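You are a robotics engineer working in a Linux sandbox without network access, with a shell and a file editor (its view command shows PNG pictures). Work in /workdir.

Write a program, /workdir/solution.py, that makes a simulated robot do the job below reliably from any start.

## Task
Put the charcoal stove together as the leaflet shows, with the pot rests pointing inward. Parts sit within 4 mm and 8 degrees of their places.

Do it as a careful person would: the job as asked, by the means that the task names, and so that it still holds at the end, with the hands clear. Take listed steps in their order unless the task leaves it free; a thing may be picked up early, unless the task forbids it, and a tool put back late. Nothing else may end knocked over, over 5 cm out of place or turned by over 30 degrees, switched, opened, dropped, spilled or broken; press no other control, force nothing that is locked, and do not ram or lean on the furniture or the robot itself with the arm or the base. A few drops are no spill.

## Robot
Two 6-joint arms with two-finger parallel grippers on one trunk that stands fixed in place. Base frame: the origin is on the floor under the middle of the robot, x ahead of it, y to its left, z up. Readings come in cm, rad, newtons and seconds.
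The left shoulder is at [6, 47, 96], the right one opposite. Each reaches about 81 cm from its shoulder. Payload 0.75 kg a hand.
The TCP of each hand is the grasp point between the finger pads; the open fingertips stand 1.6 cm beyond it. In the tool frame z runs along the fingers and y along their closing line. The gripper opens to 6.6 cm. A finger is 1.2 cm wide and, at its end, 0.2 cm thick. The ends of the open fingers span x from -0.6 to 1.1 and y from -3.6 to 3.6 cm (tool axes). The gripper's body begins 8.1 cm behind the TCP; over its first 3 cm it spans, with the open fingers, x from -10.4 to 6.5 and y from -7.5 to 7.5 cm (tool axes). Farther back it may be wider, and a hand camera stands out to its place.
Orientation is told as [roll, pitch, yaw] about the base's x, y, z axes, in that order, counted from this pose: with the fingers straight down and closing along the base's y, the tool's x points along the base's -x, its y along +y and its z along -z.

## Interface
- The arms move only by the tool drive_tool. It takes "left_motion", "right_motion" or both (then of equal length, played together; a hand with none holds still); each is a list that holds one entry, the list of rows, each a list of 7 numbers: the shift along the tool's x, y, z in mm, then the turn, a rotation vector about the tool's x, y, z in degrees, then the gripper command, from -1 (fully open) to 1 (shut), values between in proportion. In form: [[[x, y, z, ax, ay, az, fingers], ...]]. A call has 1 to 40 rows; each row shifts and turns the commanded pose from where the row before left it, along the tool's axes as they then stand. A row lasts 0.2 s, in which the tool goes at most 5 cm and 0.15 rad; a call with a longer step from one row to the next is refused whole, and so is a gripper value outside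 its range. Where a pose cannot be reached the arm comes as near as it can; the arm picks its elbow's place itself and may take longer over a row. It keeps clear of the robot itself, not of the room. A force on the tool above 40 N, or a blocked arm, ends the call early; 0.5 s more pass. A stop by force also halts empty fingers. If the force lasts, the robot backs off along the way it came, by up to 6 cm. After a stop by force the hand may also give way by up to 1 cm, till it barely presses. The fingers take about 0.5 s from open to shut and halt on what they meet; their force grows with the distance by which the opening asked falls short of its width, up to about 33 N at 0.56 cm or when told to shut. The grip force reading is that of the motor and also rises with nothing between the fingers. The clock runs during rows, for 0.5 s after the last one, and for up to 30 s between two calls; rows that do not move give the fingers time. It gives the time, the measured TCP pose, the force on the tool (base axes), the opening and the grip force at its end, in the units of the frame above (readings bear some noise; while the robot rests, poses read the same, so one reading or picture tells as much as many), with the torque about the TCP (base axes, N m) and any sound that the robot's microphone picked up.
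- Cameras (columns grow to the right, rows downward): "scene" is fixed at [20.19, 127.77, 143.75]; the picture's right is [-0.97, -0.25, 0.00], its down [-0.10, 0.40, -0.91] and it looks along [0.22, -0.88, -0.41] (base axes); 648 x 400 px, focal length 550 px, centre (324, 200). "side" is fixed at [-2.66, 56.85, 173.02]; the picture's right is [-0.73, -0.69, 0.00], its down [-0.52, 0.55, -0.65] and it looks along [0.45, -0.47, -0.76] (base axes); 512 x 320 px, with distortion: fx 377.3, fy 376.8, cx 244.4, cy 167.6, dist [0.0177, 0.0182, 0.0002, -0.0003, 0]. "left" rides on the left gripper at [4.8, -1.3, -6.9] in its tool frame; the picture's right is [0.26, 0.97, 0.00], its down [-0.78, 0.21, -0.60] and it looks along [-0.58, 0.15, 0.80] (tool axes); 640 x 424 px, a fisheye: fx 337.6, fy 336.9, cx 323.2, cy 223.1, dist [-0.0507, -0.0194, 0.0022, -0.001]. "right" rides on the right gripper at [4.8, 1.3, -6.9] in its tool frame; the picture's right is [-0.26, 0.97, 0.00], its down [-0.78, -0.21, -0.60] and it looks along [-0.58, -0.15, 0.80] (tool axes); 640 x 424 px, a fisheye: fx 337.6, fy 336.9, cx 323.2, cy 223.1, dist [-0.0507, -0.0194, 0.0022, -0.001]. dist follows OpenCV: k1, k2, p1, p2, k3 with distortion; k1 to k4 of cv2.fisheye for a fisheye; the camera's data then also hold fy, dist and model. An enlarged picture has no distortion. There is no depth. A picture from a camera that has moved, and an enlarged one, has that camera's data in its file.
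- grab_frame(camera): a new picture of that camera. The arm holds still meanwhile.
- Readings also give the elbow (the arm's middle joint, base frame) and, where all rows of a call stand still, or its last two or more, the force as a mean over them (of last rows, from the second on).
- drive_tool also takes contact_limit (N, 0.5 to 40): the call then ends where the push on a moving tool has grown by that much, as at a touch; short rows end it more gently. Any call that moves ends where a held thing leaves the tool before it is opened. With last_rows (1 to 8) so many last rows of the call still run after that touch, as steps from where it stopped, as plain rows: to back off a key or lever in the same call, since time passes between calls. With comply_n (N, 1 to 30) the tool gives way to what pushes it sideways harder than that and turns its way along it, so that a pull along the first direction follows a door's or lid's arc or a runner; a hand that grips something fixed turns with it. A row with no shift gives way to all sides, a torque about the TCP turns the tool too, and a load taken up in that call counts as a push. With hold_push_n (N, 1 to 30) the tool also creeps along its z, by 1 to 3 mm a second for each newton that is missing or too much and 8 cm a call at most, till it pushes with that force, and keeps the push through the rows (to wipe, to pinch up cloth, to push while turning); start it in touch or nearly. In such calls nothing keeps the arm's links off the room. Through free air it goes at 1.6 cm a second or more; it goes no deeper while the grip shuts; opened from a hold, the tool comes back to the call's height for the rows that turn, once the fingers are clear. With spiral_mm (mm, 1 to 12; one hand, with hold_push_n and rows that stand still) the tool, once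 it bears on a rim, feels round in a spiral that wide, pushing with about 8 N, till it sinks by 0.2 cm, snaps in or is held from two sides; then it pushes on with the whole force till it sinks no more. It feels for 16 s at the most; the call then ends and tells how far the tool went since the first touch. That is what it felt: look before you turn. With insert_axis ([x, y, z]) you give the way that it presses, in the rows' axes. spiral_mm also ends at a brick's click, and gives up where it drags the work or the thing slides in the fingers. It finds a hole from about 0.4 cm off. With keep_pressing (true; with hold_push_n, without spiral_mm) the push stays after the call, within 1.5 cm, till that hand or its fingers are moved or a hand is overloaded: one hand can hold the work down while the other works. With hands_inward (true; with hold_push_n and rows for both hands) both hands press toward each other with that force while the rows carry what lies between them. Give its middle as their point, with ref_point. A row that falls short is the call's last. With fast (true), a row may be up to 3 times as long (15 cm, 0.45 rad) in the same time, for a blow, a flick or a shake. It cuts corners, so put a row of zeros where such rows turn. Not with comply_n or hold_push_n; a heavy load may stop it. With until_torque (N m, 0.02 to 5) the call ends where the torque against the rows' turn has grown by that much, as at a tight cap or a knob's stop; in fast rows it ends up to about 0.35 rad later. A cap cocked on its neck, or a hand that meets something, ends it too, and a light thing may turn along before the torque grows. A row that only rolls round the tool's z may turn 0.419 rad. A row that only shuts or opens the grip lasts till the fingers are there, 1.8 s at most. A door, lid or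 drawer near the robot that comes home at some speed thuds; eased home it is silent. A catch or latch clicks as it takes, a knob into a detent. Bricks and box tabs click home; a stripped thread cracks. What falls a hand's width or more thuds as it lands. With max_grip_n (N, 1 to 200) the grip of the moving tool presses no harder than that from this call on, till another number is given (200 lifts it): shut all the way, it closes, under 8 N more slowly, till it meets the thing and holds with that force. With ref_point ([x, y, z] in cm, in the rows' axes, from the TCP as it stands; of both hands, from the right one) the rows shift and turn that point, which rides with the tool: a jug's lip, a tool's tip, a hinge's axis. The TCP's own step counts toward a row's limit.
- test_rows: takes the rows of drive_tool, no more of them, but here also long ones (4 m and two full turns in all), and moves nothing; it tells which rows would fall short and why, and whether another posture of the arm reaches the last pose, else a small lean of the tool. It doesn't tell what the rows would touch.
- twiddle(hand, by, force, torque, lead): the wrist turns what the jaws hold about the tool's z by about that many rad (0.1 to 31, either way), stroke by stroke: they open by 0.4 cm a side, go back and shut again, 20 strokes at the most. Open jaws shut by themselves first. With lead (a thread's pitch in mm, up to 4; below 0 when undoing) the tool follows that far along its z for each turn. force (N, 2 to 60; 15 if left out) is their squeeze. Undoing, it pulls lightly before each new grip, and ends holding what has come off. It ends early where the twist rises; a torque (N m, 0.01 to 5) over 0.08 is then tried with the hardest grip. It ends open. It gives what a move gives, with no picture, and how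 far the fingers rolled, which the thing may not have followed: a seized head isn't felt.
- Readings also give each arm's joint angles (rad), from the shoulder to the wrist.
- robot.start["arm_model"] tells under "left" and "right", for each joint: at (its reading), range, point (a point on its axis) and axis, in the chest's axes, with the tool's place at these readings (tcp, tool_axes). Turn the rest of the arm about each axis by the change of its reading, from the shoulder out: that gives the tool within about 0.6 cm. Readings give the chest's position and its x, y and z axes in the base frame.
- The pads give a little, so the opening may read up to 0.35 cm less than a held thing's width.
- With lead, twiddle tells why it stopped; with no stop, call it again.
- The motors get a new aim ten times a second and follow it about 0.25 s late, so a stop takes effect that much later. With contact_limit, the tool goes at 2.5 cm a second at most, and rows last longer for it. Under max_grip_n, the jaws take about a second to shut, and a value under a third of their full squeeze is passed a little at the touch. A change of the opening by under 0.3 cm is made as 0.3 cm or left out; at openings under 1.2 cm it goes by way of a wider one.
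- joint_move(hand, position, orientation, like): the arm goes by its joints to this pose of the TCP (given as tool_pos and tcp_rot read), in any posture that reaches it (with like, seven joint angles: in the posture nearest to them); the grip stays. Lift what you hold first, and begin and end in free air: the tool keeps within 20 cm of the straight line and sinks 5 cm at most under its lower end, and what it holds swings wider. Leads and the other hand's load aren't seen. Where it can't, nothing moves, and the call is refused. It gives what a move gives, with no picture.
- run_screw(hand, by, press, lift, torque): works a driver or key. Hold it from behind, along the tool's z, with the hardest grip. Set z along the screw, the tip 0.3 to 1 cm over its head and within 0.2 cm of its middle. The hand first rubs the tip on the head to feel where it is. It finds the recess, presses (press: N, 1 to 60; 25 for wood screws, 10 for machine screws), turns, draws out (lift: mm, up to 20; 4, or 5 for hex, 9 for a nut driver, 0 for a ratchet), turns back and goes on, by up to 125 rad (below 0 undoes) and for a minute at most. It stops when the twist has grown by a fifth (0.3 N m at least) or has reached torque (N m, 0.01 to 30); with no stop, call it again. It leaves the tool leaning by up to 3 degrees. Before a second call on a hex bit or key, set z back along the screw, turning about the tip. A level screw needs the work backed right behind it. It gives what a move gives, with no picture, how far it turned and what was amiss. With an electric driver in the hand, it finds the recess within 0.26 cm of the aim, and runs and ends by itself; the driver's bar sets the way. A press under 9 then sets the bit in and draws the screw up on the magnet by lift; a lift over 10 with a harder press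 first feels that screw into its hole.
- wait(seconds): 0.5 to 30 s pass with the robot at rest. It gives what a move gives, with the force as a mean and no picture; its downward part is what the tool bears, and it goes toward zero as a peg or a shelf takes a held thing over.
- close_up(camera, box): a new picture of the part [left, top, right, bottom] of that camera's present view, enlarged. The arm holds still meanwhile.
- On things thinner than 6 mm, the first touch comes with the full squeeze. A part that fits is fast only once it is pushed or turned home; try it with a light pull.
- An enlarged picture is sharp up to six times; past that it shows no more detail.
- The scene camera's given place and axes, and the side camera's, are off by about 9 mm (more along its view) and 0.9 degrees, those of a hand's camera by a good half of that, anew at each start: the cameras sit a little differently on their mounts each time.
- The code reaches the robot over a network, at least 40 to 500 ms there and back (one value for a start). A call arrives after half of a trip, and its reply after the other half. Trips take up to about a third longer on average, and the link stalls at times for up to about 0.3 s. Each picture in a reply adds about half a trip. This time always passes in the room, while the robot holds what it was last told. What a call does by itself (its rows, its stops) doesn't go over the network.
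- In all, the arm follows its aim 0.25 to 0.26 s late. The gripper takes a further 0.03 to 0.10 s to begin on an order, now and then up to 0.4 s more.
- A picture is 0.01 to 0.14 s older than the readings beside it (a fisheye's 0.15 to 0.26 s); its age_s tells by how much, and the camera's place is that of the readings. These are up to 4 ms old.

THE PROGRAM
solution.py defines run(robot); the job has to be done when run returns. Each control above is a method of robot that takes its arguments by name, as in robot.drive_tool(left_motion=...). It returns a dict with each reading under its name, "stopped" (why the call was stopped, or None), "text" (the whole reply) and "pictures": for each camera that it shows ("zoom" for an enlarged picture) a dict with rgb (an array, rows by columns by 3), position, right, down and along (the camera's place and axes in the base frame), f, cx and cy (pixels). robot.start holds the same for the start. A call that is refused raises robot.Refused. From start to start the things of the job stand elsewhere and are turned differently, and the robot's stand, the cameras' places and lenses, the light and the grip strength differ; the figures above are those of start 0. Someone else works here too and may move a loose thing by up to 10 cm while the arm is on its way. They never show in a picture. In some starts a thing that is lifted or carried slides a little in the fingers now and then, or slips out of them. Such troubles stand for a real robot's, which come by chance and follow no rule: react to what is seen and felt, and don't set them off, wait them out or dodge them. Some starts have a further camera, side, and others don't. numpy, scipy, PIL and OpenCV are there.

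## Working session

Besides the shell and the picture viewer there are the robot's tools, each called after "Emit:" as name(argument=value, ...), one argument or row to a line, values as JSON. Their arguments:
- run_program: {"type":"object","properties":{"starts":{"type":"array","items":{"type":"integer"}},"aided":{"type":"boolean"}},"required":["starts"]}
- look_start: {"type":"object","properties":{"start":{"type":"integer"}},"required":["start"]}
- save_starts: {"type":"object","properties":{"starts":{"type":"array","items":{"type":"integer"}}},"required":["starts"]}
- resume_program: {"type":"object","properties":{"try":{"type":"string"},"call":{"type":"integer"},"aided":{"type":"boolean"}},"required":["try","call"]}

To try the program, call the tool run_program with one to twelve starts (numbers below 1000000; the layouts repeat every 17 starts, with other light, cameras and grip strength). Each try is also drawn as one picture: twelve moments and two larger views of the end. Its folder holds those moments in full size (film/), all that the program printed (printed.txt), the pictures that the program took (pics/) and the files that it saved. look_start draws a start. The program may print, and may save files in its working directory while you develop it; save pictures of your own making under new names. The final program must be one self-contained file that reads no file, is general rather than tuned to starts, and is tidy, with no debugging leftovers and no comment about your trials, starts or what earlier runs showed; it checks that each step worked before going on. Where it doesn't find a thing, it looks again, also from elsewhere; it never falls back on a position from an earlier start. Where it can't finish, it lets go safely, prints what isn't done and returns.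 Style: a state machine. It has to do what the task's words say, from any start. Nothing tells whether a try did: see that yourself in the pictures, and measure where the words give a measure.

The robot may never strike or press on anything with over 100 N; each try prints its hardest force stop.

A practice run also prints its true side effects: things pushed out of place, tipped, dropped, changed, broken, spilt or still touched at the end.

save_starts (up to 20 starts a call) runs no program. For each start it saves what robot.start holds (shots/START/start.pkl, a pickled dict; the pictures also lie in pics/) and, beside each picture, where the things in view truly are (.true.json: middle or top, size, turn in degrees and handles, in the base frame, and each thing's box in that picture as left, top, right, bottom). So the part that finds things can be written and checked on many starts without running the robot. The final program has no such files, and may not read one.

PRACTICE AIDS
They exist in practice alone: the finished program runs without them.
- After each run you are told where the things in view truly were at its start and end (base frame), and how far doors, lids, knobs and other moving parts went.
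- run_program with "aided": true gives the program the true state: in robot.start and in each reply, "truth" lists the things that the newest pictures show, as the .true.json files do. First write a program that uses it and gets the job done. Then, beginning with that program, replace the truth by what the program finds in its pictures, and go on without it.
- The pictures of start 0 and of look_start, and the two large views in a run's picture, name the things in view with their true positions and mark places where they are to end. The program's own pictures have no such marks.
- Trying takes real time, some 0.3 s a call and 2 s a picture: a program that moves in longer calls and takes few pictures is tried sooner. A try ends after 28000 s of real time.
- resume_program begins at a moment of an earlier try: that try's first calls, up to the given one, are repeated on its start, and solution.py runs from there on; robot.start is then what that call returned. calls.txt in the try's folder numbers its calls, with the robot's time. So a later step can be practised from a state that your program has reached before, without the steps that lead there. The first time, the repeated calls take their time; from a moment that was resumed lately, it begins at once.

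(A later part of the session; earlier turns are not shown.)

```bash
cd /workdir; cat src/90_job.py src/80_moves.py
```

```text
# ---------------------------------------------------------------- the job

class Job(Worker):
    """A state machine: each state is a method that gives the next one, or None at the end."""
    SURVEY = [(21, 40, 110, 0), (24, 14, 110, 8), (41, 30, 108, 0), (44, 46, 108, 0)]
    AIMS = [(0, 0), (-0.15, 0), (0.15, 0), (0, 0.2), (0, -0.2), (-0.35, 0), (0.35, 0)]
    MOST_STEPS, MOST_TROUBLES, MOST_FITTINGS = 250, 24, 4

    def __init__(self, robot):
        super().__init__(robot)
        self.mishaps = Trouble, robot.Refused
        self.plan = self.way_back = self.body_way = self.trouble = None
        self.troubles, self.tried_grasps, self.body_placed, self.reviewed = 0, [], False, False

    def run(self):
        state = self.survey
        for _ in range(self.MOST_STEPS):
            try:
                state = state()
            except self.mishaps as trouble:
                print("Trouble:", trouble)
                self.trouble, self.troubles = trouble, self.troubles + 1
                state = self.recover if self.troubles < self.MOST_TROUBLES else None
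            if state is None:
                break
        self.finish()

    def survey(self):
        """Looks over the bench with both hands, and then at each thing closely."""
        world, views = self.world, []
        for x, y, z, lean in self.SURVEY:
            self.rig.move({arm: arm.joints(fingers_down(x, -y * arm.sign, z, lean)) for arm in self.rig.arms})
            for hand in world.hands:
                if not hand.calibrated:
                    world.calibrate(hand)
                view = world.view(hand)
                views.append((hand, hand.arm.q, view))
                for thing in world.known():
                    world.measure(hand, view, thing)
                for thing in world.things:
                    if thing.lost:
                        worth, match, local = world.find(hand, view, thing, world.SEARCHED)
                        if worth > SURE + 0.04:
                            world.settle(hand, thing, match, local)
        self.rig.move({hand.arm: self.home(hand) for hand in world.hands})
        for thing in world.known():
            self.confirm(thing, thing.middle)
        for thing in world.things:
            thing.doubtful = thing.lost and not self.search(thing)
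            if thing.lost and thing.kind not in LEAFLET:
                raise Trouble("the %s can't be found" % thing.kind.name)
        for rack in RACKS:
            world.unpack(*world.all(rack))
        world.chart(views)
        return self.check

    def choose(self):
        """Works out what comes next in the leaflet's order, and what has to make room for it first."""
        world = self.world
        kind = next((kind for kind in LEAFLET if world.free_seats(kind)), None)
        if kind is None:
            return None if self.reviewed else self.review
        if kind is PAN and any(pan.parent is world.body and in_mouth(pan) for pan in world.all(PAN)):
            return self.slide_pan
        if kind is LINING and any(map(in_bay, world.loose(LINING))):
            return self.centre_lining
        if not self.body_placed and self.body_way is None:
            self.body_way = way_to_station(self.planner, FROM_ABOVE)
            self.body_placed = self.body_way is None
        body_path = [] if self.body_placed else [(BODY, T) for T in self.body_way]
        mouth_path = [(part, world.body.pose @ part.seats[seat] @ T) for part in (PAN, SHUTTER)
                      for seat in world.free_seats(part) for T in part.way]
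        held = list(filter(None, map(world.held, world.hands)))
        blocking = [thing for thing in in_the_way(world, mouth_path or body_path) if thing.kind in FROM_ABOVE]
        if body_path and not (mouth_path or held or blocking):
            return self.move_body
        urgent = held + [thing for thing in world.loose(kind) if thing.parent is world.body] + blocking
        strays = [thing for thing in world.loose(kind) if thing.strayed]
        for things in filter(None, [urgent[:1]] if urgent else [strays[:1], world.loose(kind)]):
            keep_clear, station = [], None
            if things[0].kind in FROM_ABOVE and mouth_path + body_path or held and held[0].setbacks > 1:
                keep_clear, station = mouth_path + body_path, self.body_way[-1] if body_path else world.body.pose
            self.plan = self.planner.next_carry(things, keep_clear, station, self.tried_grasps)
            if self.plan:
                break
        if held:
            self.plan = self.plan or self.way_back
            return self.put
        awkward = (urgent + strays + world.loose(kind))[0]
        if self.plan is None and seat_of(awkward, NEAR) is not None:
            awkward.fittings, awkward.doubtful = self.MOST_FITTINGS, True
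            return self.check
        if self.plan is None or awkward is self.plan.thing and awkward.strayed and awkward.setbacks > 2:
            shove = self.planner.shove(awkward)
            if shove:
                self.plan = shove
                return self.shove
        return self.plan and self.pick

    def shove(self):
        """Pushes a thing that can't be grasped where it lies a little way along."""
        thing, hand, grasp = self.plan.thing, self.plan.hand, self.plan.grasp
        self.go_home(self.world.other(hand))
        stroke = (self.plan.base.pose @ self.plan.way[0] - thing.pose)[:2, 3]
        self.reach_for(hand, thing, grasp, 0)
        thing.hand_to(self.world.bench)
        thing.local, thing.setbacks = shift(*stroke / 2) @ thing.local, 0
        thing.lost = thing.doubtful = True
        self.glide({hand: shift(*stroke) @ hand.pose}, 4, False)
        self.glide({hand: shift(*-unit(stroke)) @ hand.pose @ STAND_OFF})
        return self.check

    def pick(self):
        """Takes the planned thing up."""
        thing, hand, grasp = self.plan.thing, self.plan.hand, self.plan.grasp
        self.reviewed = False
        self.go_home(self.world.other(hand))
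        self.reach_for(hand, thing, grasp, self.plan.width)
        way = np.array([self.planner.way_out(thing), thing.pose])
        self.way_back = dataclasses.replace(self.plan, base=thing.parent, way=inv(thing.parent.pose) @ way)
        self.take(hand, thing, grasp, self.plan.width)
        hand.arm.load = thing.kind.weight
        self.lead(hand, thing, way[0])
        self.watch(hand, thing, self.world.bench)
        return self.put

    def put(self):
        """Carries the held thing to its seat, or to its place on the bench, and lets it go there."""
        thing, hand, base, way = self.plan.thing, self.plan.hand, self.plan.base, self.plan.way
        self.go_home(self.world.other(hand))
        self.travel(hand, hand.joints(base.pose @ way[0] @ inv(thing.local)))
        self.watch(hand, thing, base)
        for T in way[1:-2]:
            self.lead(hand, thing, base.pose @ T)
            self.watch(hand, thing, base)
        if base is self.world.bench:
            self.feed(hand, thing, base, shift(z=0.9) @ way[-1], way[-1])
        elif not any(self.insert(hand, thing, base, way, *offset) for offset in self.AIMS):
            raise Trouble("the %s doesn't go in" % thing.kind.name)
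        thing.hand_to(base)
        if base is self.world.body and self.plan is not self.way_back:
            self.world.doubt_fitted([thing.kind])
            thing.put(base, shift(z=-thing.kind.way[-1][2, 3]) @ way[-1], thing.kind.play)
            thing.fittings += 1
        else:
            thing.put(base, way[-1], thing.leeway())
        thing.doubtful = True
        self.let_go([hand])
        return self.check

    def take_in_place(self, part, hold):
        """Grips a part that lies near its seat by one of these grasps, and gives the hand."""
        world, part.fittings, self.reviewed = self.world, part.fittings + 1, False
        way = np.array([part.local, nearest_seat(part)[1]])
        costs = hold.weakness + hold.blindness + repeat_cost(hold.grasps, self.tried_grasps) + [
            self.planner.effort(hand, world.body.pose @ way[None], hold.grasps, hold.widths,
                                placed(world.known(part)))[0] for hand in world.hands]
        if np.isinf(costs.min()):
            raise Trouble("the %s is out of reach" % hold.name)
        hand, grasp = (some[k] for some, k in zip((world.hands, hold.grasps), divmod(costs.argmin(), costs.shape[1])))
        self.tried_grasps.append(grasp)
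        self.go_home(world.other(hand))
        self.reach_for(hand, part, grasp, hold.widths[0])
        self.take(hand, part, grasp, hold.widths[0])
        return hand

    def slide_pan(self):
        """Slides the pan, which lies in the mouth, to its stop by the knob."""
        body, seat = self.world.body, shift(0.15, 0, 0.1) @ PAN.seats[0]
        pan, = self.world.all(PAN)
        hand = self.take_in_place(pan, KNOB)
        try:
            self.feed(hand, pan, body, shift(min((inv(body.pose) @ pan.pose - seat)[0, 3], -1.6)) @ seat, seat)
        finally:
            pan.hand_to(body)
            pan.put(body, shift(min((pan.local - PAN.seats[0])[0, 3], 0)) @ PAN.seats[0], PAN.play)
            pan.doubtful = True
        self.let_go([hand])
        return self.check

    def centre_lining(self):
        """Lifts a lining that stands a little off its place, or has caught before a rib, and sets it right."""
        body, lining = self.world.body, next(filter(in_bay, self.world.loose(LINING)))
        seat, lining.doubtful = nearest_seat(lining)[1], True
        hand = self.take_in_place(lining, BRIM)
        hand.arm.load = LINING.weight
        try:
            self.lead(hand, lining, shift(z=1.8) @ lining.pose, speed=4)
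            self.watch(hand, lining, body)
            self.insert(hand, lining, body, seat @ BRIM.way, 0, 0)
        finally:
            lining.put(body, seat, LINING.play)
            self.world.doubt_fitted([LINING])
        self.let_go([hand])
        return self.check

    def check(self):
        """Makes sure where each doubtful thing is, and whether it sits in a seat."""
        for thing in self.world.things:
            if thing.doubtful:
                if thing.lost or not self.inspect(thing):
                    stood = not thing.lost and thing.parent is self.world.bench and tilt_of(thing.pose) < 5
                    thing.lost = True
                    if not ((stood or thing.kind is BODY) and self.search(thing)
                            or thing.kind is not BODY and self.hunt(thing)):
                        print("The %s can't be found." % thing.kind.name)
                        return None
                past_mending = self.world.locked(thing) or thing.fittings >= self.MOST_FITTINGS
                thing.seat, thing.doubtful = seat_of(thing, NEAR if past_mending else None), False
        return self.choose

    def move_body(self):
        """Carries the body by both handles to where the arms reach into it."""
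        world, body, hands = self.world, self.world.body, self.world.hands
        holds = handle_holds(self.planner, self.body_way)[1]
        for hand in hands:
            self.go_home(hand)
        for hand in hands:
            self.reach_for(hand, body, holds[hand], BODY.widths[0])
        self.grip(hands, BODY.widths[0])
        start, station, hover = body.pose, self.body_way[-1], shift(z=0.9)
        holds = {hand: inv(start) @ hand.pose for hand in hands}
        self.body_way, body.doubtful = None, True
        try:
            for T, share, free in ([(hover @ start, 0.5, True)]
                                   + [(hover @ blend(start, station, t), 0.5, False) for t in np.linspace(0, 1, 6)]
                                   + [(station, 0, False)]):
                for hand in hands:
                    hand.arm.load = share * BODY.weight
                self.glide({hand: T @ holds[hand] for hand in hands}, 4, free)
        finally:
            T = blend(*(hand.pose @ inv(holds[hand]) for hand in hands), 0.5)
            body.put(world.bench, shift(*T[:2, 3]) @ turn("z", yaw_of(T)), body.leeway())
        self.let_go(hands)
        body.doubtful = not self.inspect(body)
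        self.body_placed = (not body.doubtful and norm((body.pose - station)[:3, 3]) < 1.5
                            and angle_between(body.pose, station) < 6)
        return self.check

    def review(self):
        """Looks at every part once more, from above and at the mouth."""
        world, eyes = self.world, []
        parts = world.doubt_fitted(LEAFLET)
        for point in ((0, 0, 14), (0, 0, 14), (-13, 0, 6)):
            hand = self.aim(apply(world.body.pose, point), 24, eyes, parts)
            for thing, seen in zip(parts, self.keep_in_sight(hand, [world.body] + parts)[1:]):
                thing.doubtful = thing.doubtful and not seen or seat_of(thing) is None
        self.reviewed = True
        return self.check

    def recover(self):
        """Gets the hands free after a trouble, and doubts what it may have changed."""
        world, empty = self.world, []
        if world.on_bench is None:
            return self.survey
        if isinstance(self.trouble, Missing):
            self.trouble.thing.doubtful = True
        elif self.plan:
            self.tried_grasps.append(self.plan.grasp)
            self.plan.thing.setbacks += 1
        for hand in world.hands:
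            thing = world.held(hand)
            if thing and hand.arm.opening < 0.15:
                thing.hand_to(world.bench)
                thing.lost = thing.doubtful = True
                hand.arm.load = 0.0
            if not world.held(hand) and (hand.arm.asked_opening == 0 or self.beside(hand)):
                empty.append(hand)
                for thing in self.beside(hand):
                    thing.doubtful = thing.parent not in world.hands and thing.kind in [BODY] + LEAFLET
        if world.body.doubtful:
            self.body_way, self.body_placed = None, False
        if empty:
            self.let_go(empty)
        for hand in filter(world.held, world.hands):
            self.lead(hand, world.held(hand), self.planner.way_out(world.held(hand)))
        return self.check

    def finish(self):
        """Puts back what is still held, takes the hands away and tells what is left undone."""
        world = self.world
        with contextlib.suppress(*self.mishaps):
            if any(map(world.held, world.hands)):
                self.plan = self.way_back
                self.put()
        for hand in world.hands:
            with contextlib.suppress(*self.mishaps):
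                if self.beside(hand):
                    self.let_go([hand])
                self.go_home(hand)
        undone = [kind.name for kind in LEAFLET for seat in range(len(kind.seats))
                  if all(seat_of(thing, ALLOWED) != seat for thing in world.all(kind))]
        print("Not fitted: " + ", ".join(undone) if undone else "The stove is put together.")


def run(robot):
    Job(robot).run()


# ---------------------------------------------------------------- moves

def fingers_down(x, y, z, lean=0):
    return shift(x, y, z) @ turn("y", 180 - lean)


def off_course(T, wanted, points, direction):
    """How far points at the pose T are beside their wanted places, and how far short of them along a direction."""
    errors = apply(wanted, points) - apply(T, points)
    short = errors @ direction
    return norm(errors - short[:, None] * direction, axis=1).max(), short.mean()


class Worker:
    """The moves that the job is made of, each guided by the hands' cameras."""

    def __init__(self, robot):
        self.rig = Rig(robot)
        self.world = World(robot, self.rig.arms)
        self.planner = Planner(self.world)

    def home(self, hand):
        return hand.arm.joints(fingers_down(21, -46 * hand.arm.sign, 109))

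    def go_home(self, hand):
        if abs(self.home(hand) - hand.arm.q).max() > 0.1:
            self.travel(hand, self.home(hand))

    def travel(self, hand, q):
        self.rig.move({hand.arm: self.planner.route(hand, within_range(q))})

    def glide(self, targets, speed=6.0, free=True):
        """Takes hands to poses along straight lines."""
        routes = {}
        for hand, T in targets.items():
            q = hand.joints(np.array([blend(hand.pose, T, t) for t in np.linspace(0, 1, 9)]))
            routes[hand.arm] = within_range(np.unwrap(np.r_[[hand.arm.q], q[1:]], axis=0)[1:])
        self.rig.move(routes, speed, free)

    def keep_in_sight(self, hand, things):
        """Looks; a thing that should show and doesn't is lost. Tells of each whether it was in sight."""
        seen = self.world.look(hand, things)
        for thing, there in zip(things, seen):
            if there is False and thing.parent is not hand:
                raise Missing(thing)
        return seen

    def aim(self, point, distance, eyes, things=()):
        """Turns a free hand's camera on a point of some things, away from its earlier places, and adds to those."""
        free = [hand for hand in self.world.hands if not self.world.held(hand)]
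        hand, q = self.planner.viewpoint(free, point, distance, things, eyes)
        self.go_home(self.world.other(hand))
        self.travel(hand, q)
        if hand.arm.asked_opening < FULLY_OPEN:
            self.rig.set_fingers({hand.arm: FULLY_OPEN})
        eyes.append(hand.camera.pose[:3, 3])
        return hand

    def glance(self, hand, view, but):
        """Checks the things on the bench that a picture shows from near by."""
        for thing in self.world.known(but):
            if thing.parent is not self.world.body and norm(thing.middle - hand.camera.pose[:3, 3]) < 45:
                if self.world.measure(hand, view, thing) is False and thing.kind in LEAFLET:
                    thing.doubtful = thing.parent not in self.world.hands

    def inspect(self, thing):
        """Tells whether a thing is about where it is believed to be, from up to three places."""
        world, eyes, seen, expected = self.world, [], False, thing.local
        for _ in range(3):
            hand = self.aim(apply(thing.pose, thing.kind.focus), 16 + thing.kind.radius, eyes, [thing])
            view = world.view(hand)
            if thing.parent is world.body and world.measure(hand, view, world.body) is False:
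                raise Missing(world.body)
            seen |= bool(world.measure(hand, view, thing))
            self.glance(hand, view, thing)
            if seen and (thing.parent is not world.body or sits_at(thing, expected)):
                break
        return seen

    def confirm(self, thing, point):
        """Takes a close look at a point and makes sure that the thing stands there."""
        world, eyes = self.world, []
        spots = world.SEARCHED[norm((world.SEARCHED - point)[:, :2], axis=1) < 8]
        for _ in range(2):
            hand = self.aim(point, 19 + thing.kind.radius, eyes, [thing])
            worth, match, local = world.find(hand, world.view(hand), thing, spots)
            if worth > SURE:
                world.settle(hand, thing, match, local)
                return True
        thing.lost = True
        return False

    def haunts(self, thing):
        """The points round which to look for a thing, beginning where it was last."""
        last = np.r_[thing.middle[:2], self.world.bench.local[2, 3] + 3]
        grid = [np.r_[x, y, last[2]] for x in (36, 56) for y in (-42, -20, 15, 42)]
        return [last] + sorted(grid, key=lambda point: norm(point - last))

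    def search(self, thing):
        """Looks for a lost thing that stands upright on the bench."""
        world, eyes = self.world, []
        for point in self.haunts(thing):
            hand = self.aim(point, 32, eyes)
            worth, _, local = world.find(hand, world.view(hand), thing, world.SEARCHED)
            if worth > 0.48 and self.confirm(thing, apply(world.bench.pose @ local, thing.kind.middle)):
                return True
        return False

    def sights(self, thing, point, distance, eyes):
        """Looks at a point from two more places."""
        for _ in range(2):
            hand = self.aim(point, distance, eyes)
            view = self.world.view(hand)
            self.glance(hand, view, thing)
            yield Sight(self.world, hand, view, thing)

    def close_in(self, thing, T, sights, least):
        """Tells whether close looks bear out, with some least merit, that a lost part lies about at a pose."""
        eyes = []
        with contextlib.suppress(OutOfSight):
            for _ in range(3):
                middle = apply(T, thing.kind.middle)
                sights = sights[-2:] + list(self.sights(thing, middle, 15 + thing.kind.radius, eyes))
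                worth, merits, T = Hunt(self.world, thing, sights, middle, 6).finds()[0]
                if merits[-2:].min() > least - 0.14 and np.sort(merits)[1:].mean() > least:
                    self.world.regain(thing, T)
                if not thing.lost or worth < Hunt.LIKELY:
                    break
        return not thing.lost

    def hunt(self, thing):
        """Looks for a lost part that may lie anyhow and on anything; in the end again where it was last."""
        (last, *others), eyes = self.haunts(thing), []
        for point, least in [(last, 0.72)] * 2 + [(point, 0.72) for point in others] + [(last, 0.62)]:
            sights = list(self.sights(thing, point, 32, eyes if point is last else []))
            for worth, _, T in Hunt(self.world, thing, sights, point, 18).finds()[:2]:
                if worth > Hunt.PROMISING and self.close_in(thing, T, sights, least):
                    return True
        return False

    def reach_for(self, hand, thing, grasp, width):
        """Brings the open fingers round a thing."""
        obstacles, tips = placed(self.world.known()), np.array([[0.35, 1, 1.6], [0.35, -1, 1.6]])
        openings = width + np.array([LEAST_PLAY, 1.7, 2.4])
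        costs = crowding(thing.pose @ grasp, open_balls(openings, 0), obstacles, self.world.headroom)
        self.rig.set_fingers({hand.arm: openings[np.argmin(np.maximum.accumulate(costs) - 0.1 * openings)]})
        self.travel(hand, hand.joints(thing.pose @ grasp @ STAND_OFF))
        self.keep_in_sight(hand, [thing])
        for back, tolerance in ((2.4, 0.25), (0, 0.14)):
            for _ in range(5):
                self.glide({hand: thing.pose @ grasp @ shift(z=-back)})
                self.keep_in_sight(hand, [thing])
                beside, short = off_course(hand.pose, thing.pose @ grasp @ shift(z=-back), tips, hand.pose[:3, 2])
                if beside < tolerance and abs(short) < 0.2 + back / 3:
                    break
            if max(beside, abs(short) - back / 3) > 0.5:
                raise Trouble("the fingers don't get round the " + thing.kind.name)

    def grip(self, hands, width):
        self.rig.set_fingers({hand.arm: 0 for hand in hands})
        if not all(max(width - 0.55, EMPTY) < hand.arm.opening < width + 0.5 for hand in hands):
            raise Trouble("the grip has missed")

    def take(self, hand, thing, grasp, width):
        """Shuts the fingers on a thing, which centres and squares it between them."""
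        self.grip([hand], width)
        thing.hand_to(hand)
        thing.setbacks = 0
        thing.local = to_pose(to_step(thing.local @ grasp) * (1, 0, 1, 0, 1, 0)) @ inv(grasp)
        thing.loosen(0.3 * thing.leeway())

    def lead(self, hand, thing, T, **how):
        """Takes a held thing to a pose."""
        self.glide({hand: T @ inv(thing.local)}, **how)

    def watch(self, hand, thing, base):
        """Sees how a held thing lies in the fingers, and where it is before the body or the parts in that."""
        world, view = self.world, self.world.view(hand)
        thing.loosen(0.003 * thing.leeway())
        if hand.arm.opening < EMPTY:
            raise Trouble("the %s has left the fingers" % thing.kind.name)
        if not world.measure(hand, view, thing):
            thing.loosen(3 * thing.leeway())
            unseen = world.measure(hand, view, thing) is False and not world.find_swung(hand, view, thing)
            if unseen and base is world.body:
                raise Trouble("the %s doesn't show in the fingers" % thing.kind.name)
        seen = world.measure(hand, view, base) if isinstance(base, Thing) else True
        if seen is False:
            raise Missing(base)
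        for part in world.known():
            if seen is None and part.parent is base:
                world.measure(hand, view, part)

    def steer(self, hand, thing, base, T, along, beyond=0.0, free=True):
        """Takes a held thing to a pose in the frame base, or some cm beyond; tells how far off its front end is."""
        self.lead(hand, thing, base.pose @ shift(*beyond * along) @ T, speed=4, free=free)
        self.watch(hand, thing, base)
        depth = apply(T, thing.kind.points) @ along
        return off_course(inv(base.pose) @ thing.pose, T, thing.kind.points[depth > depth.max() - 1], along)

    def insert(self, hand, thing, base, way, farther, aside):
        """Lines a held thing up before its place and feeds it in; tells whether it got there.

        Its aim is off by some cm, farther from the camera and aside, to make up for what the pictures get wrong.
        """
        entry, end = way[-2:]
        along = unit((end - entry)[:3, 3])
        sight = apply(entry, thing.kind.middle) - (inv(base.pose) @ hand.camera.pose)[:3, 3]
        across = unit(np.cross(along, sight))
        entry = shift(*farther * np.cross(across, along) + aside * across) @ entry
        self.steer(hand, thing, base, entry, along, -0.6)
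        for _ in range(8):
            beside, short = self.steer(hand, thing, base, entry, along)
            if beside < thing.kind.tolerance and abs(short) < 0.3:
                break
        fed = self.feed(hand, thing, base, entry, end)
        if not fed:
            thing.loosen(0.3 * thing.leeway())
        return fed

    def feed(self, hand, thing, base, entry, end):
        """Leads a held thing on step by step with little force; tells whether it got there without jamming."""
        travel = (end - entry)[:3, 3]
        for done in np.linspace(min(1.0 / norm(travel), 1), 1, int(np.ceil(norm(travel) / 2.2 + 0.55))):
            push = 0.0
            for _ in range(3):
                beside, short = self.steer(hand, thing, base, blend(entry, end, done), unit(travel), push, False)
                if push + short > 0.85 or short < 0.2 and beside < 0.2 + 2 * thing.kind.tolerance:
                    break
                push = np.clip(push + short, 0, 1 - short)
            if short > 0.4:
                return False
        return beside < 0.35 + thing.kind.tolerance

    def let_go(self, hands):
        """Opens the fingers a little and draws them off."""
        self.rig.set_fingers({hand.arm: hand.arm.opening + LEAST_PLAY for hand in hands})
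        for hand in hands:
            hand.arm.load = 0.0
        self.glide({hand: hand.pose @ STAND_OFF for hand in hands})

    def beside(self, hand):
        """The things that a hand may be touching."""
        balls = hand_balls(round(hand.arm.opening, 1))
        return [thing for thing in self.world.known() if gaps(hand.pose, balls, placed([thing])).min() < 1.5]
```

```bash
cd /workdir; cat src/50_kinds.py src/70_plan.py
```

```text
# ---------------------------------------------------------------- how the parts are held, and where they go

CELL, FIELD_MARGIN = 0.2, 1.6


def pinches(point, closing, approach, width, beyond, tilts, blindness=lambda camera: 0.0, weakness=0.0):
    """Grasps of a point with the fingertips some way beyond it, tilted about the closing line.

    Each is the tool's pose, the width held, the cost of a carry by it and the further cost of fitting the thing
    by it, which depends on the side that the camera is on.
    """
    grasps = []
    for tilt, side in itertools.product(tilts, (1, -1)):
        z = Rotation.from_rotvec(rad(tilt) * closing).apply(approach)
        camera = np.cross(side * closing, z)
        tool = pose(np.c_[camera, side * closing, z], point) @ shift(-0.35, 0, beyond - 1.6)
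        grasps.append((tool, width, weakness, blindness(camera)))
    return grasps


def unfit(camera):
    """For grasps that only serve to set a fallen thing right."""
    return np.inf


class Kind:
    """What is known beforehand of one kind of thing.

    seats are its places in the body's frame, and play tells how it can lie there. way holds the poses, counted from
    a seat, by which it gets there: some from which the seat shows, the last one in free air and the one where it is
    let go. It is lined up to within tolerance, and left alone once it sits within margin. focus is where to look at
    it, and ups are the directions in it that can point up on the bench.
    """

    def __init__(self, name, colour, shape, trim=None, weight=0.0, grasps=(), seats=(), way=(), twins=(0,),
                 lookalikes=(), tolerance=0.1, margin=0.38, regrasp_cost=7.0, focus=None, play=None, ups=(Z,)):
        self.name, self.colour, self.weight = name, colour, weight
        self.shape = union(shape, trim) if trim else shape
        self.skin, self.skin_normals = shape.surface(160)
        self.points = self.shape.surface(250)[0]
        corners = self.shape.triangles.reshape(-1, 3)
        self.low, self.high = corners.min(0), corners.max(0)
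        self.middle = (self.low + self.high) / 2
        volumes = np.linalg.det(self.shape.triangles)
        self.centre = volumes @ self.shape.triangles.sum(1) / 4 / volumes.sum()
        self.radius = norm(corners - self.middle, axis=1).max()
        grasps = [grasp for grasp in grasps if self.admits(*grasp[:2])]
        self.grasps, self.widths, self.weakness, self.blindness = (np.array([g[k] for g in grasps]) for k in range(4))
        self.seats, self.way, self.twins = list(seats), np.array(way), turn("z", np.array(twins))
        self.lookalikes, self.tolerance, self.margin, self.regrasp_cost = lookalikes, tolerance, margin, regrasp_cost
        self.focus, self.play = self.middle if focus is None else np.array(focus), play
        turns = [pose(Rotation.align_vectors([Z], [up])[0].as_matrix()) for up in ups]
        self.lies = np.array([shift(*-apply(T, self.middle)[:2], -apply(T, corners)[:, 2].min()) @ T for T in turns])

    def cloud(self):
        return self.shape.surface(int(1000 * self.radius ** 2))[0]

    def creases(self):
        """Points spread along the sharp edges: their places, the edges' directions and the normals of both faces."""
        a, b, n1, n2 = self.shape.edges[self.shape.sharp].transpose(1, 0, 2)
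        ends = np.cumsum(norm(b - a, axis=1))
        marks = (np.arange(110) + 0.5) * ends[-1] / 110
        i = np.searchsorted(ends, marks)
        return b[i] - unit(b - a)[i] * (ends[i] - marks)[:, None], unit(b - a)[i], n1[i], n2[i]

    def field(self):
        empty = np.ones(((self.high - self.low + 2 * FIELD_MARGIN) / CELL).astype(int) + 1, bool)
        empty[tuple(np.rint((self.cloud - self.low + FIELD_MARGIN) / CELL).astype(int).T)] = False
        return ndimage.distance_transform_edt(empty, return_distances=False, return_indices=True).astype(np.int16)

    def distance(self, points):
        """How far points, given in the thing's frame, are from its surface."""
        cells = (points - self.low + FIELD_MARGIN) / CELL
        i, j, k = np.clip(np.rint(cells).astype(int), 0, np.array(self.field.shape[1:]) - 1).T
        return CELL * norm(cells - self.field[:, i, j, k].T, axis=-1)

    def admits(self, tool, width):
        """Whether the open hand gets round the thing without touching it."""
        balls = hand_balls(round(width + 1.7, 1))
        return (self.distance(apply(tool, balls[:, :3])) - balls[:, 3]).min() > 0.15


def lining_wall(offset):
    """A frame on a lining's top edge, some degrees off its middle, with x across the wall and z up along it."""
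    return turn("z", offset) @ shift(9.42, 0, 7.58) @ turn("y", 20.6)


def brim_grasps():
    """Shallow grasps of the part of a lining that stands out of the body."""
    return [grasp for offset in range(-30, 31, 10) for wall in [lining_wall(offset)]
            for grasp in pinches(apply(wall, -0.45 * Z), wall[:3, 0], -wall[:3, 2], 1.62, 0.45, range(-60, 61, 20),
                                 weakness=6 + (offset / 7) ** 2)]


def lining_grasps():
    """Held near an end, a lining swings down in the fingers if it is kept upright for long."""
    def blindness(camera):
        return 60 * max(camera[2] - 0.4, 0) ** 2 + 12 * (camera[2] < -0.85)

    grasps = brim_grasps()
    for offset in (0, -5, 5, -18, 18, -25, 25, -41, 41, -50, 50):
        wall = lining_wall(offset)
        across, along, up = wall[:3, :3].T
        weakness = (offset / 20) ** 2
        grasps += pinches(apply(wall, -0.9 * Z), across, -up, 1.62, 0.6, range(-75, 76, 15),
                          blindness if abs(offset) < 30 else unfit, weakness)
        grasps += pinches(apply(wall, -7.1 * Z), across, up, 1.75, 0.6, range(-60, 61, 30), unfit, weakness)
        if abs(offset) == 50:
            grasps += pinches(apply(wall, -3.8 * Z), across, -np.sign(offset) * along, 1.68, 0.6, range(-60, 61, 15),
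                              unfit, weakness)
    return grasps


def pan_grasps():
    """The pan is carried by a side wall, since it swings down in a pinch of its round knob."""
    return [grasp for x, y in itertools.product((-4.4, 1), (-3.72, 3.72))
            for grasp in pinches((x, y, 1.6), Y, -Z, 0.27, 0.55, range(-40, 31, 10),
                                 lambda camera: 3.0 * (camera[0] > 0))]


def shutter_grasps():
    grasps = pinches((0, 0, 6.7), Y, -Z, 2.2, 0.55, range(-40, 41, 10), lambda camera: 3.0 * (camera[2] > 0.01))
    for side in (1, -1):
        grasps += pinches((0, 0, 6.45), Y, -Z, 2.2, 0.1, side * np.array([50, 60, 75, 90, 110, 130]),
                          lambda camera: 3.0 * (camera[2] > 0.01), 0.5)
        for z in (1.4, 4):
            grasps += pinches((0, 4 * side, z), X, -side * Y, 0.3, 0.55, range(-60, 61, 30), unfit, 2)
        grasps += pinches((0, 2 * side, 0.7), X, Z, 0.3, 0.55, range(-60, 61, 30), unfit, 2)
    return grasps


def rest_grasps():
    """The camera sees the socket only from outside the peg."""
    def blindness(camera):
        return 6.0 * (camera[0] < 0) + 100 * max(camera[2] - 0.3, 0) ** 2

    grasps = []
    for x in (-0.7, -2.4):
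        grasps += pinches((x, 0, 5.85), Y, -Z, 1.2, 0.5, range(-40, 51, 10), blindness, -x / 2)
    for point, width in (((-1.5, 0, 5.72), 1.2), ((-4.5, 0, 5.72), 1.2), ((0, 0, 3), 0.98)):
        grasps += pinches(point, Y, -Z, width, 0.05, range(120, 320, 15), unfit, 1)
    for side, (tilts, beyond) in itertools.product((1, -1), (((-15, 0, 15), 0.25), ((-60, -45, -30, 30, 45, 60), 0))):
        grasps += pinches((-4.2, 0, 5.72), Z, side * Y, 1.36, beyond, tilts, unfit, 1)
        grasps += pinches((0, 0, 2.6), X, side * Y, 0.98, beyond, tilts, unfit, 2)
    return grasps


def handle_grasps():
    """The grasps of the handle at +y."""
    grasps = []
    for lean in (0, 15, 30, 45):
        bar = turn("x", -lean)
        grasps += pinches((-1.0, 13.62, 11.3), bar[:3, 1], -bar[:3, 2], 0.6, 1.0, range(-45, 31, 15),
                          weakness=(lean / 60) ** 2)
    return grasps


BODY = Kind("body", GREY, body_shape(), weight=12.0, grasps=handle_grasps(), lookalikes=turn("z", range(60, 360, 60)))
PAN = Kind("ash pan", GREY, *pan_shapes(), weight=1.5, tolerance=0.2, lookalikes=turn("z", [180]), grasps=pan_grasps(),
           focus=(-8, 0, 2), seats=[shift(-5.6, 0, 2.2)], play=doubt(0.3, 0.15, 0.05, 0.5, 0.5, 2),
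           way=[shift(-16.5, 0, 2.4), shift(-15.2, 0, 0.55), shift(-4.9, 0, 0.2)])
KNOB = Kind("ash pan's knob", WOOD, pan_shapes()[1],
            grasps=pinches((-9.3, 0, 1.27), Y, -Z, 2.2, 0.5, range(-60, 1, 10), lambda camera: 5.0 * (camera[0] > 0)))
SHUTTER = Kind("shutter", RED, union(*shutter_shapes()), weight=0.7, tolerance=0.06, twins=(0, 180), regrasp_cost=15,
               grasps=shutter_grasps(), focus=(0, 0, 5), ups=[(1, 0, 0.1), (-1, 0, 0.1)], seats=[shift(-12.54, 0, 2.2)],
               play=doubt(0.08, 0.15, 0.3, 1, 2.5, 1.5), way=[shift(-1.5, 0, 7), shift(z=4.3), shift(z=0.3)])
GRATE = Kind("grate", GREY, grate_shape(), weight=2.5, twins=(0, 180), lookalikes=turn("z", range(15, 180, 15)),
             grasps=pinches((0, 0, 1.8), X, -Z, 1.0, 0.6, range(-40, 41, 10))
             + pinches((0, 0, 1.8), Y, -Z, 3.14, 0.6, range(-40, 41, 10), weakness=1),
             seats=[shift(z=8.05)], play=doubt(0.2, 0.2, 0.05, 0.6, 0.6, 4), way=[shift(z=9), shift(z=1.2), shift()])
LINING = Kind("lining", RED, lining_shape(), weight=3.0, tolerance=0.15, margin=0.3, grasps=lining_grasps(),
              seats=[turn("z", a) @ shift(z=8.61) for a in (60, 180, 300)],
              play=carried(shift(6.6), doubt(0.3, 0.2, 0.06, 0.6, 0.6, 3)),
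              way=[shift(1.8, 0, 10), shift(1.8, 0, 8.3), shift(z=0.8)], focus=(7, 0, 7), ups=[Z, (-0.94, 0, 0.34)])
BRIM = Kind("lining's brim", RED, lining_shape(), grasps=brim_grasps(), way=[shift(0.35, 0, 1.5), shift(0.05, 0, 0.05)])
REST = Kind("pot rest", GREY, rest_shape(), weight=0.7, regrasp_cost=15, grasps=rest_grasps(), focus=(-1, 0, 5.5),
            seats=[turn("z", a) @ shift(11.26, 0, 11.55) for a in (0, 120, 240)], play=doubt(0.05, 0.05, 0.3, 2, 2, 4),
            way=[shift(-4, 0, 7), shift(-1, 1.3, 6), shift(0, -1.3, 5.2), shift(z=3.5), shift(z=0.3)],
            ups=[X + Z, -X, Y, -Y])
SHUTTER_STAND = Kind("shutter's stand", WOOD, shutter_stand_shape())
REST_STAND = Kind("pot rests' stand", WOOD, rest_stand_shape())


class Rack(Kind):
    """A stand with the parts that come in it."""

    def __init__(self, stand, part, places):
        super().__init__(stand.name, part.colour, union(*(part.shape.at(T) for T in places)), stand.shape)
        self.stand, self.part, self.places, self.twins = stand, part, places, part.twins
        self.lookalikes = [shift(2 * part.middle[0]) @ turn("z", 180)]


RACKS = [Rack(SHUTTER_STAND, SHUTTER, [shift(z=1.2)]),
         Rack(REST_STAND, REST, [shift(0.08, y, 1.17) @ turn("y", -3) for y in (-6, 0, 6)])]
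LAID_OUT = [BODY, LINING, LINING, LINING, GRATE, PAN, *RACKS]
LEAFLET = [PAN, SHUTTER, GRATE, LINING, REST]
FROM_ABOVE = [GRATE, LINING, REST]
LOCKED_BY = {PAN: SHUTTER, GRATE: LINING, LINING: REST}


# ---------------------------------------------------------------- planning

STAND_OFF = shift(z=-5.5)  # where the open hand waits before a grasp and after it
LIFT = shift(z=4)
LEAST_PLAY = 1.1  # how much wider than a thing the fingers open at least


def ball_middles(poses, balls):
    return balls[..., :3] @ poses[..., :3, :3].swapaxes(-1, -2) + poses[..., None, :3, 3]


def gaps(poses, balls, obstacles, headroom=None):
    """How far each ball is from the nearest obstacle at each of the poses; an obstacle is a kind and its pose."""
    middles = ball_middles(poses, balls)
    room = headroom(middles) if headroom else np.full(middles.shape[:-1], 99.0)
    for kind, T in obstacles:
        near = norm(middles - apply(T, kind.middle), axis=-1) < kind.radius + balls[..., 3] + 3
        room[near] = np.minimum(room[near], kind.distance(apply(inv(T), middles[near])))
    return room - balls[..., 3]


def crowding(tools, balls, obstacles, headroom=None):
    room = (gaps(tools, balls, obstacles, headroom) / (0.6 + 0.5 * np.minimum(balls[..., 3], 2))).min(-1)
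    return np.where(room > 0.05, 8 * np.maximum(1 - room, 0) ** 2, np.inf)


def open_balls(widths, play=LEAST_PLAY):
    return np.array([hand_balls(round(width + play, 1)) for width in widths])


def tools_along(ways, grasps):
    """For each way of a thing and each grasp, the tool's poses on it, and last the one where it stands off."""
    tools = ways[:, None] @ grasps[:, None]
    return np.concatenate([tools, tools[:, :, -1:] @ STAND_OFF], axis=2)


def slant_cost(tools):
    return 0.8 * np.arccos(-tools[..., -1, 2, 2].clip(-1, 1)) ** 2


def reach_cost(hand, tools):
    q = hand.joints(tools)
    return np.where(np.ptp(q, axis=-2).max(-1) < 1.5, strain(q).max(-1), np.inf) + slant_cost(tools)


def placed(things):
    return [(thing.kind, thing.pose) for thing in things]


def footprint(obstacles):
    return np.concatenate([np.zeros((0, 3))] + [apply(T, kind.points) for kind, T in obstacles])[:, :2]


@functools.cache
def leanings(*tilts):
    """Turns of the tool with the fingers tilted by so much from straight down."""
    return np.array([turn("z", azimuth) @ turn("y", 180 - tilt) @ turn("z", azimuth + roll) for tilt in tilts
                     for azimuth in range(0, 360 if tilt else 1, 45) for roll in range(0, 360, 30)])


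def way_down(T):
    return np.stack([LIFT @ T, T], axis=-3)


def by_way_of(start, stops, place_costs, weakness, end, most):
    """The cost of getting a thing to its end by each first place, hand and grasp; and the cheapest chain's places.

    start, stops and end hold the cost of each hand and grasp there. No place counts as farther from the end than most.
    """
    onward, next_place, layers = end, np.full(end.shape, -1), []
    for _ in range(4):
        leaving = (stops + weakness + onward).reshape(len(stops), -1)
        layers.append(next_place.ravel()[leaving.argmin(1)])
        via = stops + (np.minimum(leaving.min(1), most) + place_costs)[:, None, None]
        next_place, onward = np.where(via.min(0) < end, via.argmin(0), -1), np.minimum(via.min(0), end)
    chain = [(start + via).min((1, 2)).argmin()]
    while layers[-1][chain[-1]] >= 0:
        chain.append(layers.pop()[chain[-1]])
    return start + via, chain


def repeat_cost(grasps, tried):
    return sum(2 * (norm(grasps - grasp, axis=(1, 2)) < 0.1) for grasp in tried)


@dataclasses.dataclass
class Plan:
    """Which hand takes a thing how, and by which way, given in the frame base, it puts it down."""
    cost: float
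    thing: Thing
    hand: Hand
    grasp: np.ndarray
    width: float
    base: Frame
    way: np.ndarray


class Planner:
    def __init__(self, world):
        self.world = world

    def effort(self, hand, ways, grasps, widths, obstacles):
        """The cost of leading a thing along each way by each grasp."""
        tools = tools_along(ways, grasps)
        cost = reach_cost(hand, tools)
        way, grasp = np.nonzero(np.isfinite(cost))
        cost[way, grasp] += crowding(tools[way, grasp], open_balls(widths)[grasp, None], obstacles,
                                     self.world.headroom).max(-1)
        return cost

    def pick_costs(self, thing):
        """The cost of taking a thing up with each hand and grasp."""
        kind, way = thing.kind, np.array([[self.way_out(thing), thing.pose]])
        obstacles = placed(self.world.known(thing))
        shutting = crowding(thing.pose @ kind.grasps, open_balls(kind.widths, 0), obstacles)
        return kind.weakness + shutting + [self.effort(hand, way, kind.grasps, kind.widths, obstacles)[0]
                                           for hand in self.world.hands]

    def bench_places(self, thing, keep_clear):
        """Free places on the bench for a thing, its lie at each, and a cost that falls with the room around it."""
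        kind, world = thing.kind, self.world
        random = np.random.default_rng(0)
        lies = random.integers(len(kind.lies), size=(2, 3000)).min(0)
        poses = turn("z", random.uniform(0, 360, 3000)) @ kind.lies[lies]
        poses[:, :3, 3] += apply(world.bench.pose, random.choice(world.on_bench, 3000))
        points = ball_middles(poses, kind.points[::4])[..., :2]
        room = np.min([KDTree(taken).query(points, distance_upper_bound=8)[0].min(1) + spare for taken, spare in
                       ((footprint(placed(world.known(thing)) + keep_clear), 0), (world.off_bench[:, :2], 1.5))], 0)
        costs = np.where(room > 3.2, 2 * np.maximum(1 - room / 8, 0) + 2 * (lies > 0), np.inf)
        costs += 0.04 * norm(points.mean(1) - thing.middle[:2], axis=1)
        some = np.r_[0, np.nonzero(np.isfinite(costs))[0][:800]]
        return poses[some], lies[some], costs[some]

    def next_carry(self, things, keep_clear, station, avoid):
        """Shares the free seats out among things of a kind, and gives the easiest carry that this asks for."""
        seats = self.world.free_seats(things[0].kind)
        plans = [[self.plan(thing, seat, keep_clear, station, avoid) for seat in seats] for thing in things]
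        shares = [[some[k] for some, k in zip(plans, order)] for order in itertools.permutations(range(len(seats)))]
        best = min(shares, key=lambda share: sum(plan.cost if plan else 100 for plan in share))
        return min(filter(None, best), key=lambda plan: plan.cost, default=None)

    def plan(self, thing, seat, keep_clear, station, avoid):
        """The cheapest next carry that brings a thing toward a seat.

        It is set down on the bench where one grasp doesn't serve at both ends, or where the body has yet to be
        brought to a station.
        """
        kind, world, hands = thing.kind, self.world, self.world.hands
        obstacles, holder = placed(world.known(thing)), thing.parent if thing.parent in hands else None
        grasps, widths, costs, blindness = kind.grasps, kind.widths, kind.weakness, kind.blindness
        if holder:
            blindness = np.r_[blindness, blindness[norm(inv(grasps) - thing.local, axis=(1, 2)).argmin()]]
            grasps, widths = np.r_[grasps, [inv(thing.local)]], np.r_[widths, holder.arm.opening]
            costs = np.r_[costs, np.inf]
            start = np.full((2, len(grasps)), np.inf)
            start[hands.index(holder), -1] = 0
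        else:
            start = self.pick_costs(thing) + repeat_cost(grasps, avoid)

        def efforts(ways, obstacles):
            return np.stack([self.effort(hand, ways, grasps, widths, obstacles) for hand in hands], axis=1)

        park, ways = station is not None, kind.seats[seat] @ kind.way @ kind.twins[:, None]
        ends = efforts(station @ ways, [(BODY, station)]) if park else efforts(world.body.pose @ ways, obstacles)
        ends += blindness
        totals = start + ends + (np.inf if park else 0)
        if totals.min() > start.min() + ends.min() + kind.regrasp_cost or np.isinf(totals.min()):
            places, lies, place_costs = self.bench_places(thing, keep_clear)
            low = crowding(kind.lies[:, None] @ grasps, open_balls(widths), [], lambda points: points[..., 2])
            stops = np.stack([low[lies]] * 2, axis=1)
            for k, (place, stop) in itertools.product(range(2), zip(places, stops)):
                some = np.isfinite(stop[k])
                stop[k, some] += reach_cost(hands[k], tools_along(way_down(place[None]), grasps[some]))[0]
            unchecked, place_costs = np.ones(len(places), bool), place_costs + kind.regrasp_cost
            for _ in range(len(places) + 1):
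                vias, used = by_way_of(start, stops, place_costs, costs, ends.min(0), 30 if park else np.inf)
                used = [place for place in used if unchecked[place]]
                if not used:
                    break
                stops[used], unchecked[used] = efforts(way_down(places[used]), obstacles), False
            totals = np.r_[totals, vias]
        if np.isinf(totals.min()):
            return None
        end, hand, grasp = np.unravel_index(totals.argmin(), totals.shape)
        base, way = ((world.body, ways[end]) if end < len(ways)
                     else (world.bench, way_down(inv(world.bench.pose) @ places[end - len(ways)])))
        return Plan(totals.min(), thing, hands[hand], grasps[grasp], widths[grasp], base, way)

    def shove(self, thing):
        """A plan for the fingertips to push a thing toward open bench, where it can be grasped."""
        world, plans, balls = self.world, [], hand_balls(LEAST_PLAY)
        obstacles, points = placed(world.known(thing)), apply(thing.pose, thing.kind.points)
        top = points[points[:, 2] > points[:, 2].max() - 0.5].mean(0) - 0.5 * Z
        taken, bench = KDTree(footprint(obstacles)), KDTree(world.on_bench[:, :2])
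        for push, back in itertools.product(turn("z", np.arange(0, 360, 20))[:, :3, 0], (2.2, 4)):
            moves = np.array([shift(*length * push) for length in (back + 6, 5, 2, 0)])
            room = gaps(moves, np.pad(points, ((0, 0), (0, 1))), obstacles).min(1)
            if room.min() < min(room[-1] - 0.2, 0.5) or room[:-1].min() < 0.2:
                continue
            end = (top + 6 * push)[:2]
            tools = shift(*top - back * push) @ leanings(0, 20, 40, 55) @ shift(-0.35, 0, -1.6)
            drawback = (np.maximum(*(crowding(T, balls, placed([thing])) for T in (tools, tools @ STAND_OFF)))
                        + 1.5 * (bench.query(end)[0] - min(taken.query(end)[0], 10)))
            for hand in world.hands:
                cost = drawback + self.effort(hand, moves[None], tools, np.zeros(len(tools)), obstacles)[0]
                plans.append(Plan(cost.min(), thing, hand, inv(thing.pose) @ tools[cost.argmin()], 0, world.bench,
                                  inv(world.bench.pose) @ moves[:1] @ thing.pose))
        return min((plan for plan in plans if np.isfinite(plan.cost)), key=lambda plan: plan.cost, default=None)

    def way_out(self, thing):
        """The pose at which a thing is free of what it lies on or in."""
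        kind, body = thing.kind, self.world.body.pose
        for seat in kind.seats:
            entry, end = (apply(body @ T, kind.middle) for T in (seat @ kind.way[-2], seat))
            along = unit(entry - end)
            depth = (entry - thing.middle) @ along
            if 0.3 < depth < norm(entry - end) + 2 and norm(entry - thing.middle - depth * along) < 3:
                return shift(*(depth + 0.8) * along + 0.3 * Z) @ thing.pose
        return LIFT @ thing.pose

    def route(self, hand, goal):
        """Postures by which a hand, with what it holds, gets to a goal clear of everything."""
        arm, held = hand.arm, self.world.held(hand)
        balls, found = hand_balls(round(arm.opening, 1)), []
        if held:
            balls = np.r_[balls, np.pad(apply(held.local, held.kind.points[::3]), ((0, 0), (0, 1)))]
        heights = [hand.tool(q)[2, 3] for q in (arm.q, goal)]
        for level in (None, *(max(heights) + np.array([0, 3, 6, 10, 14, 18, 23]))):
            vias = [] if level is None else [arm.raised(q, level - z) for q, z in zip((arm.q, goal), heights)]
            corners = np.array([arm.q, *vias, goal])
            tools = hand.tool(resample(corners, np.linspace(0, 1, len(corners)), np.linspace(0, 1, 30 * len(corners))))
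            room = gaps(tools, balls, placed(self.world.known(held)), self.world.headroom)
            middles = ball_middles(tools, balls)
            wanted = np.minimum(3, np.min([room[k] + 0.3 * norm(middles - middles[k], axis=-1) for k in (0, -1)], 0))
            lack = (1 - (room + 0.3) / (np.maximum(wanted, 0) + 0.3)).clip(0)[room < wanted - 0.05].max(initial=0)
            found.append((row_times(tools, 20).sum() + 150 * lack ** 2, lack, corners[1:]))
        _, lack, corners = min(found, key=first)
        if lack > 0.8:
            raise Trouble("no free way for the %s hand" % hand.name)
        return corners

    def viewpoint(self, hands, point, distance, but, avoid=()):
        """A hand and a posture in which its camera has a good sight of a point, away from some places of it."""
        world, found = self.world, []
        for hand in hands:
            eye, other = hand.camera.local[:3, 3], world.other(hand)
            sight = distance * unit(np.array([-0.36, -0.07 * hand.arm.sign, 1]))
            tools = shift(*point) @ leanings(0, 20, 40) @ shift(*-eye - sight)
            q = hand.joints(tools)
            eyes = tools[:, :3, :3] @ eye + tools[:, :3, 3]
            room = gaps(tools, hand_balls(FULLY_OPEN), placed(world.known()), world.headroom).min(1)
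            apart = norm(arm_points(hand, q)[:, :, None] - arm_points(other, other.arm.q), axis=-1).min((1, 2))
            cost = (strain(q) + 0.5 * abs(q - hand.arm.q).max(1) + 12 * (unit(eyes - point)[:, 2] - 0.88) ** 2
                    + np.where((room > 4) & (apart > 19), 0, np.inf)
                    + sum(5 * np.maximum(1 - norm(eyes - place, axis=1) / 15, 0) for place in avoid))
            for k in np.argsort(cost)[:25]:
                back = inv(tools[k] @ hand.camera.local)
                screens = apply(back @ hand.camera.pose, world.screens(hand, *but))
                unseen = hidden(apply(back, point + 3 * np.array([X, Y, -X, -Y, 0 * Z])), screens).mean()
                found.append((cost[k] + 6 * unseen, hand, q[k]))
        cost, hand, q = min(found, key=first)
        if np.isinf(cost):
            raise OutOfSight("no place to look from")
        return hand, q


def arm_points(hand, q):
    """Points along the forearm and the hand."""
    elbow, wrist, tip = (hand.arm.frames(q)[k][..., :3, 3] for k in (2, 3, 6))
    return np.stack([elbow, (elbow + wrist) / 2, wrist, (wrist + tip) / 2, tip], axis=-2)
```

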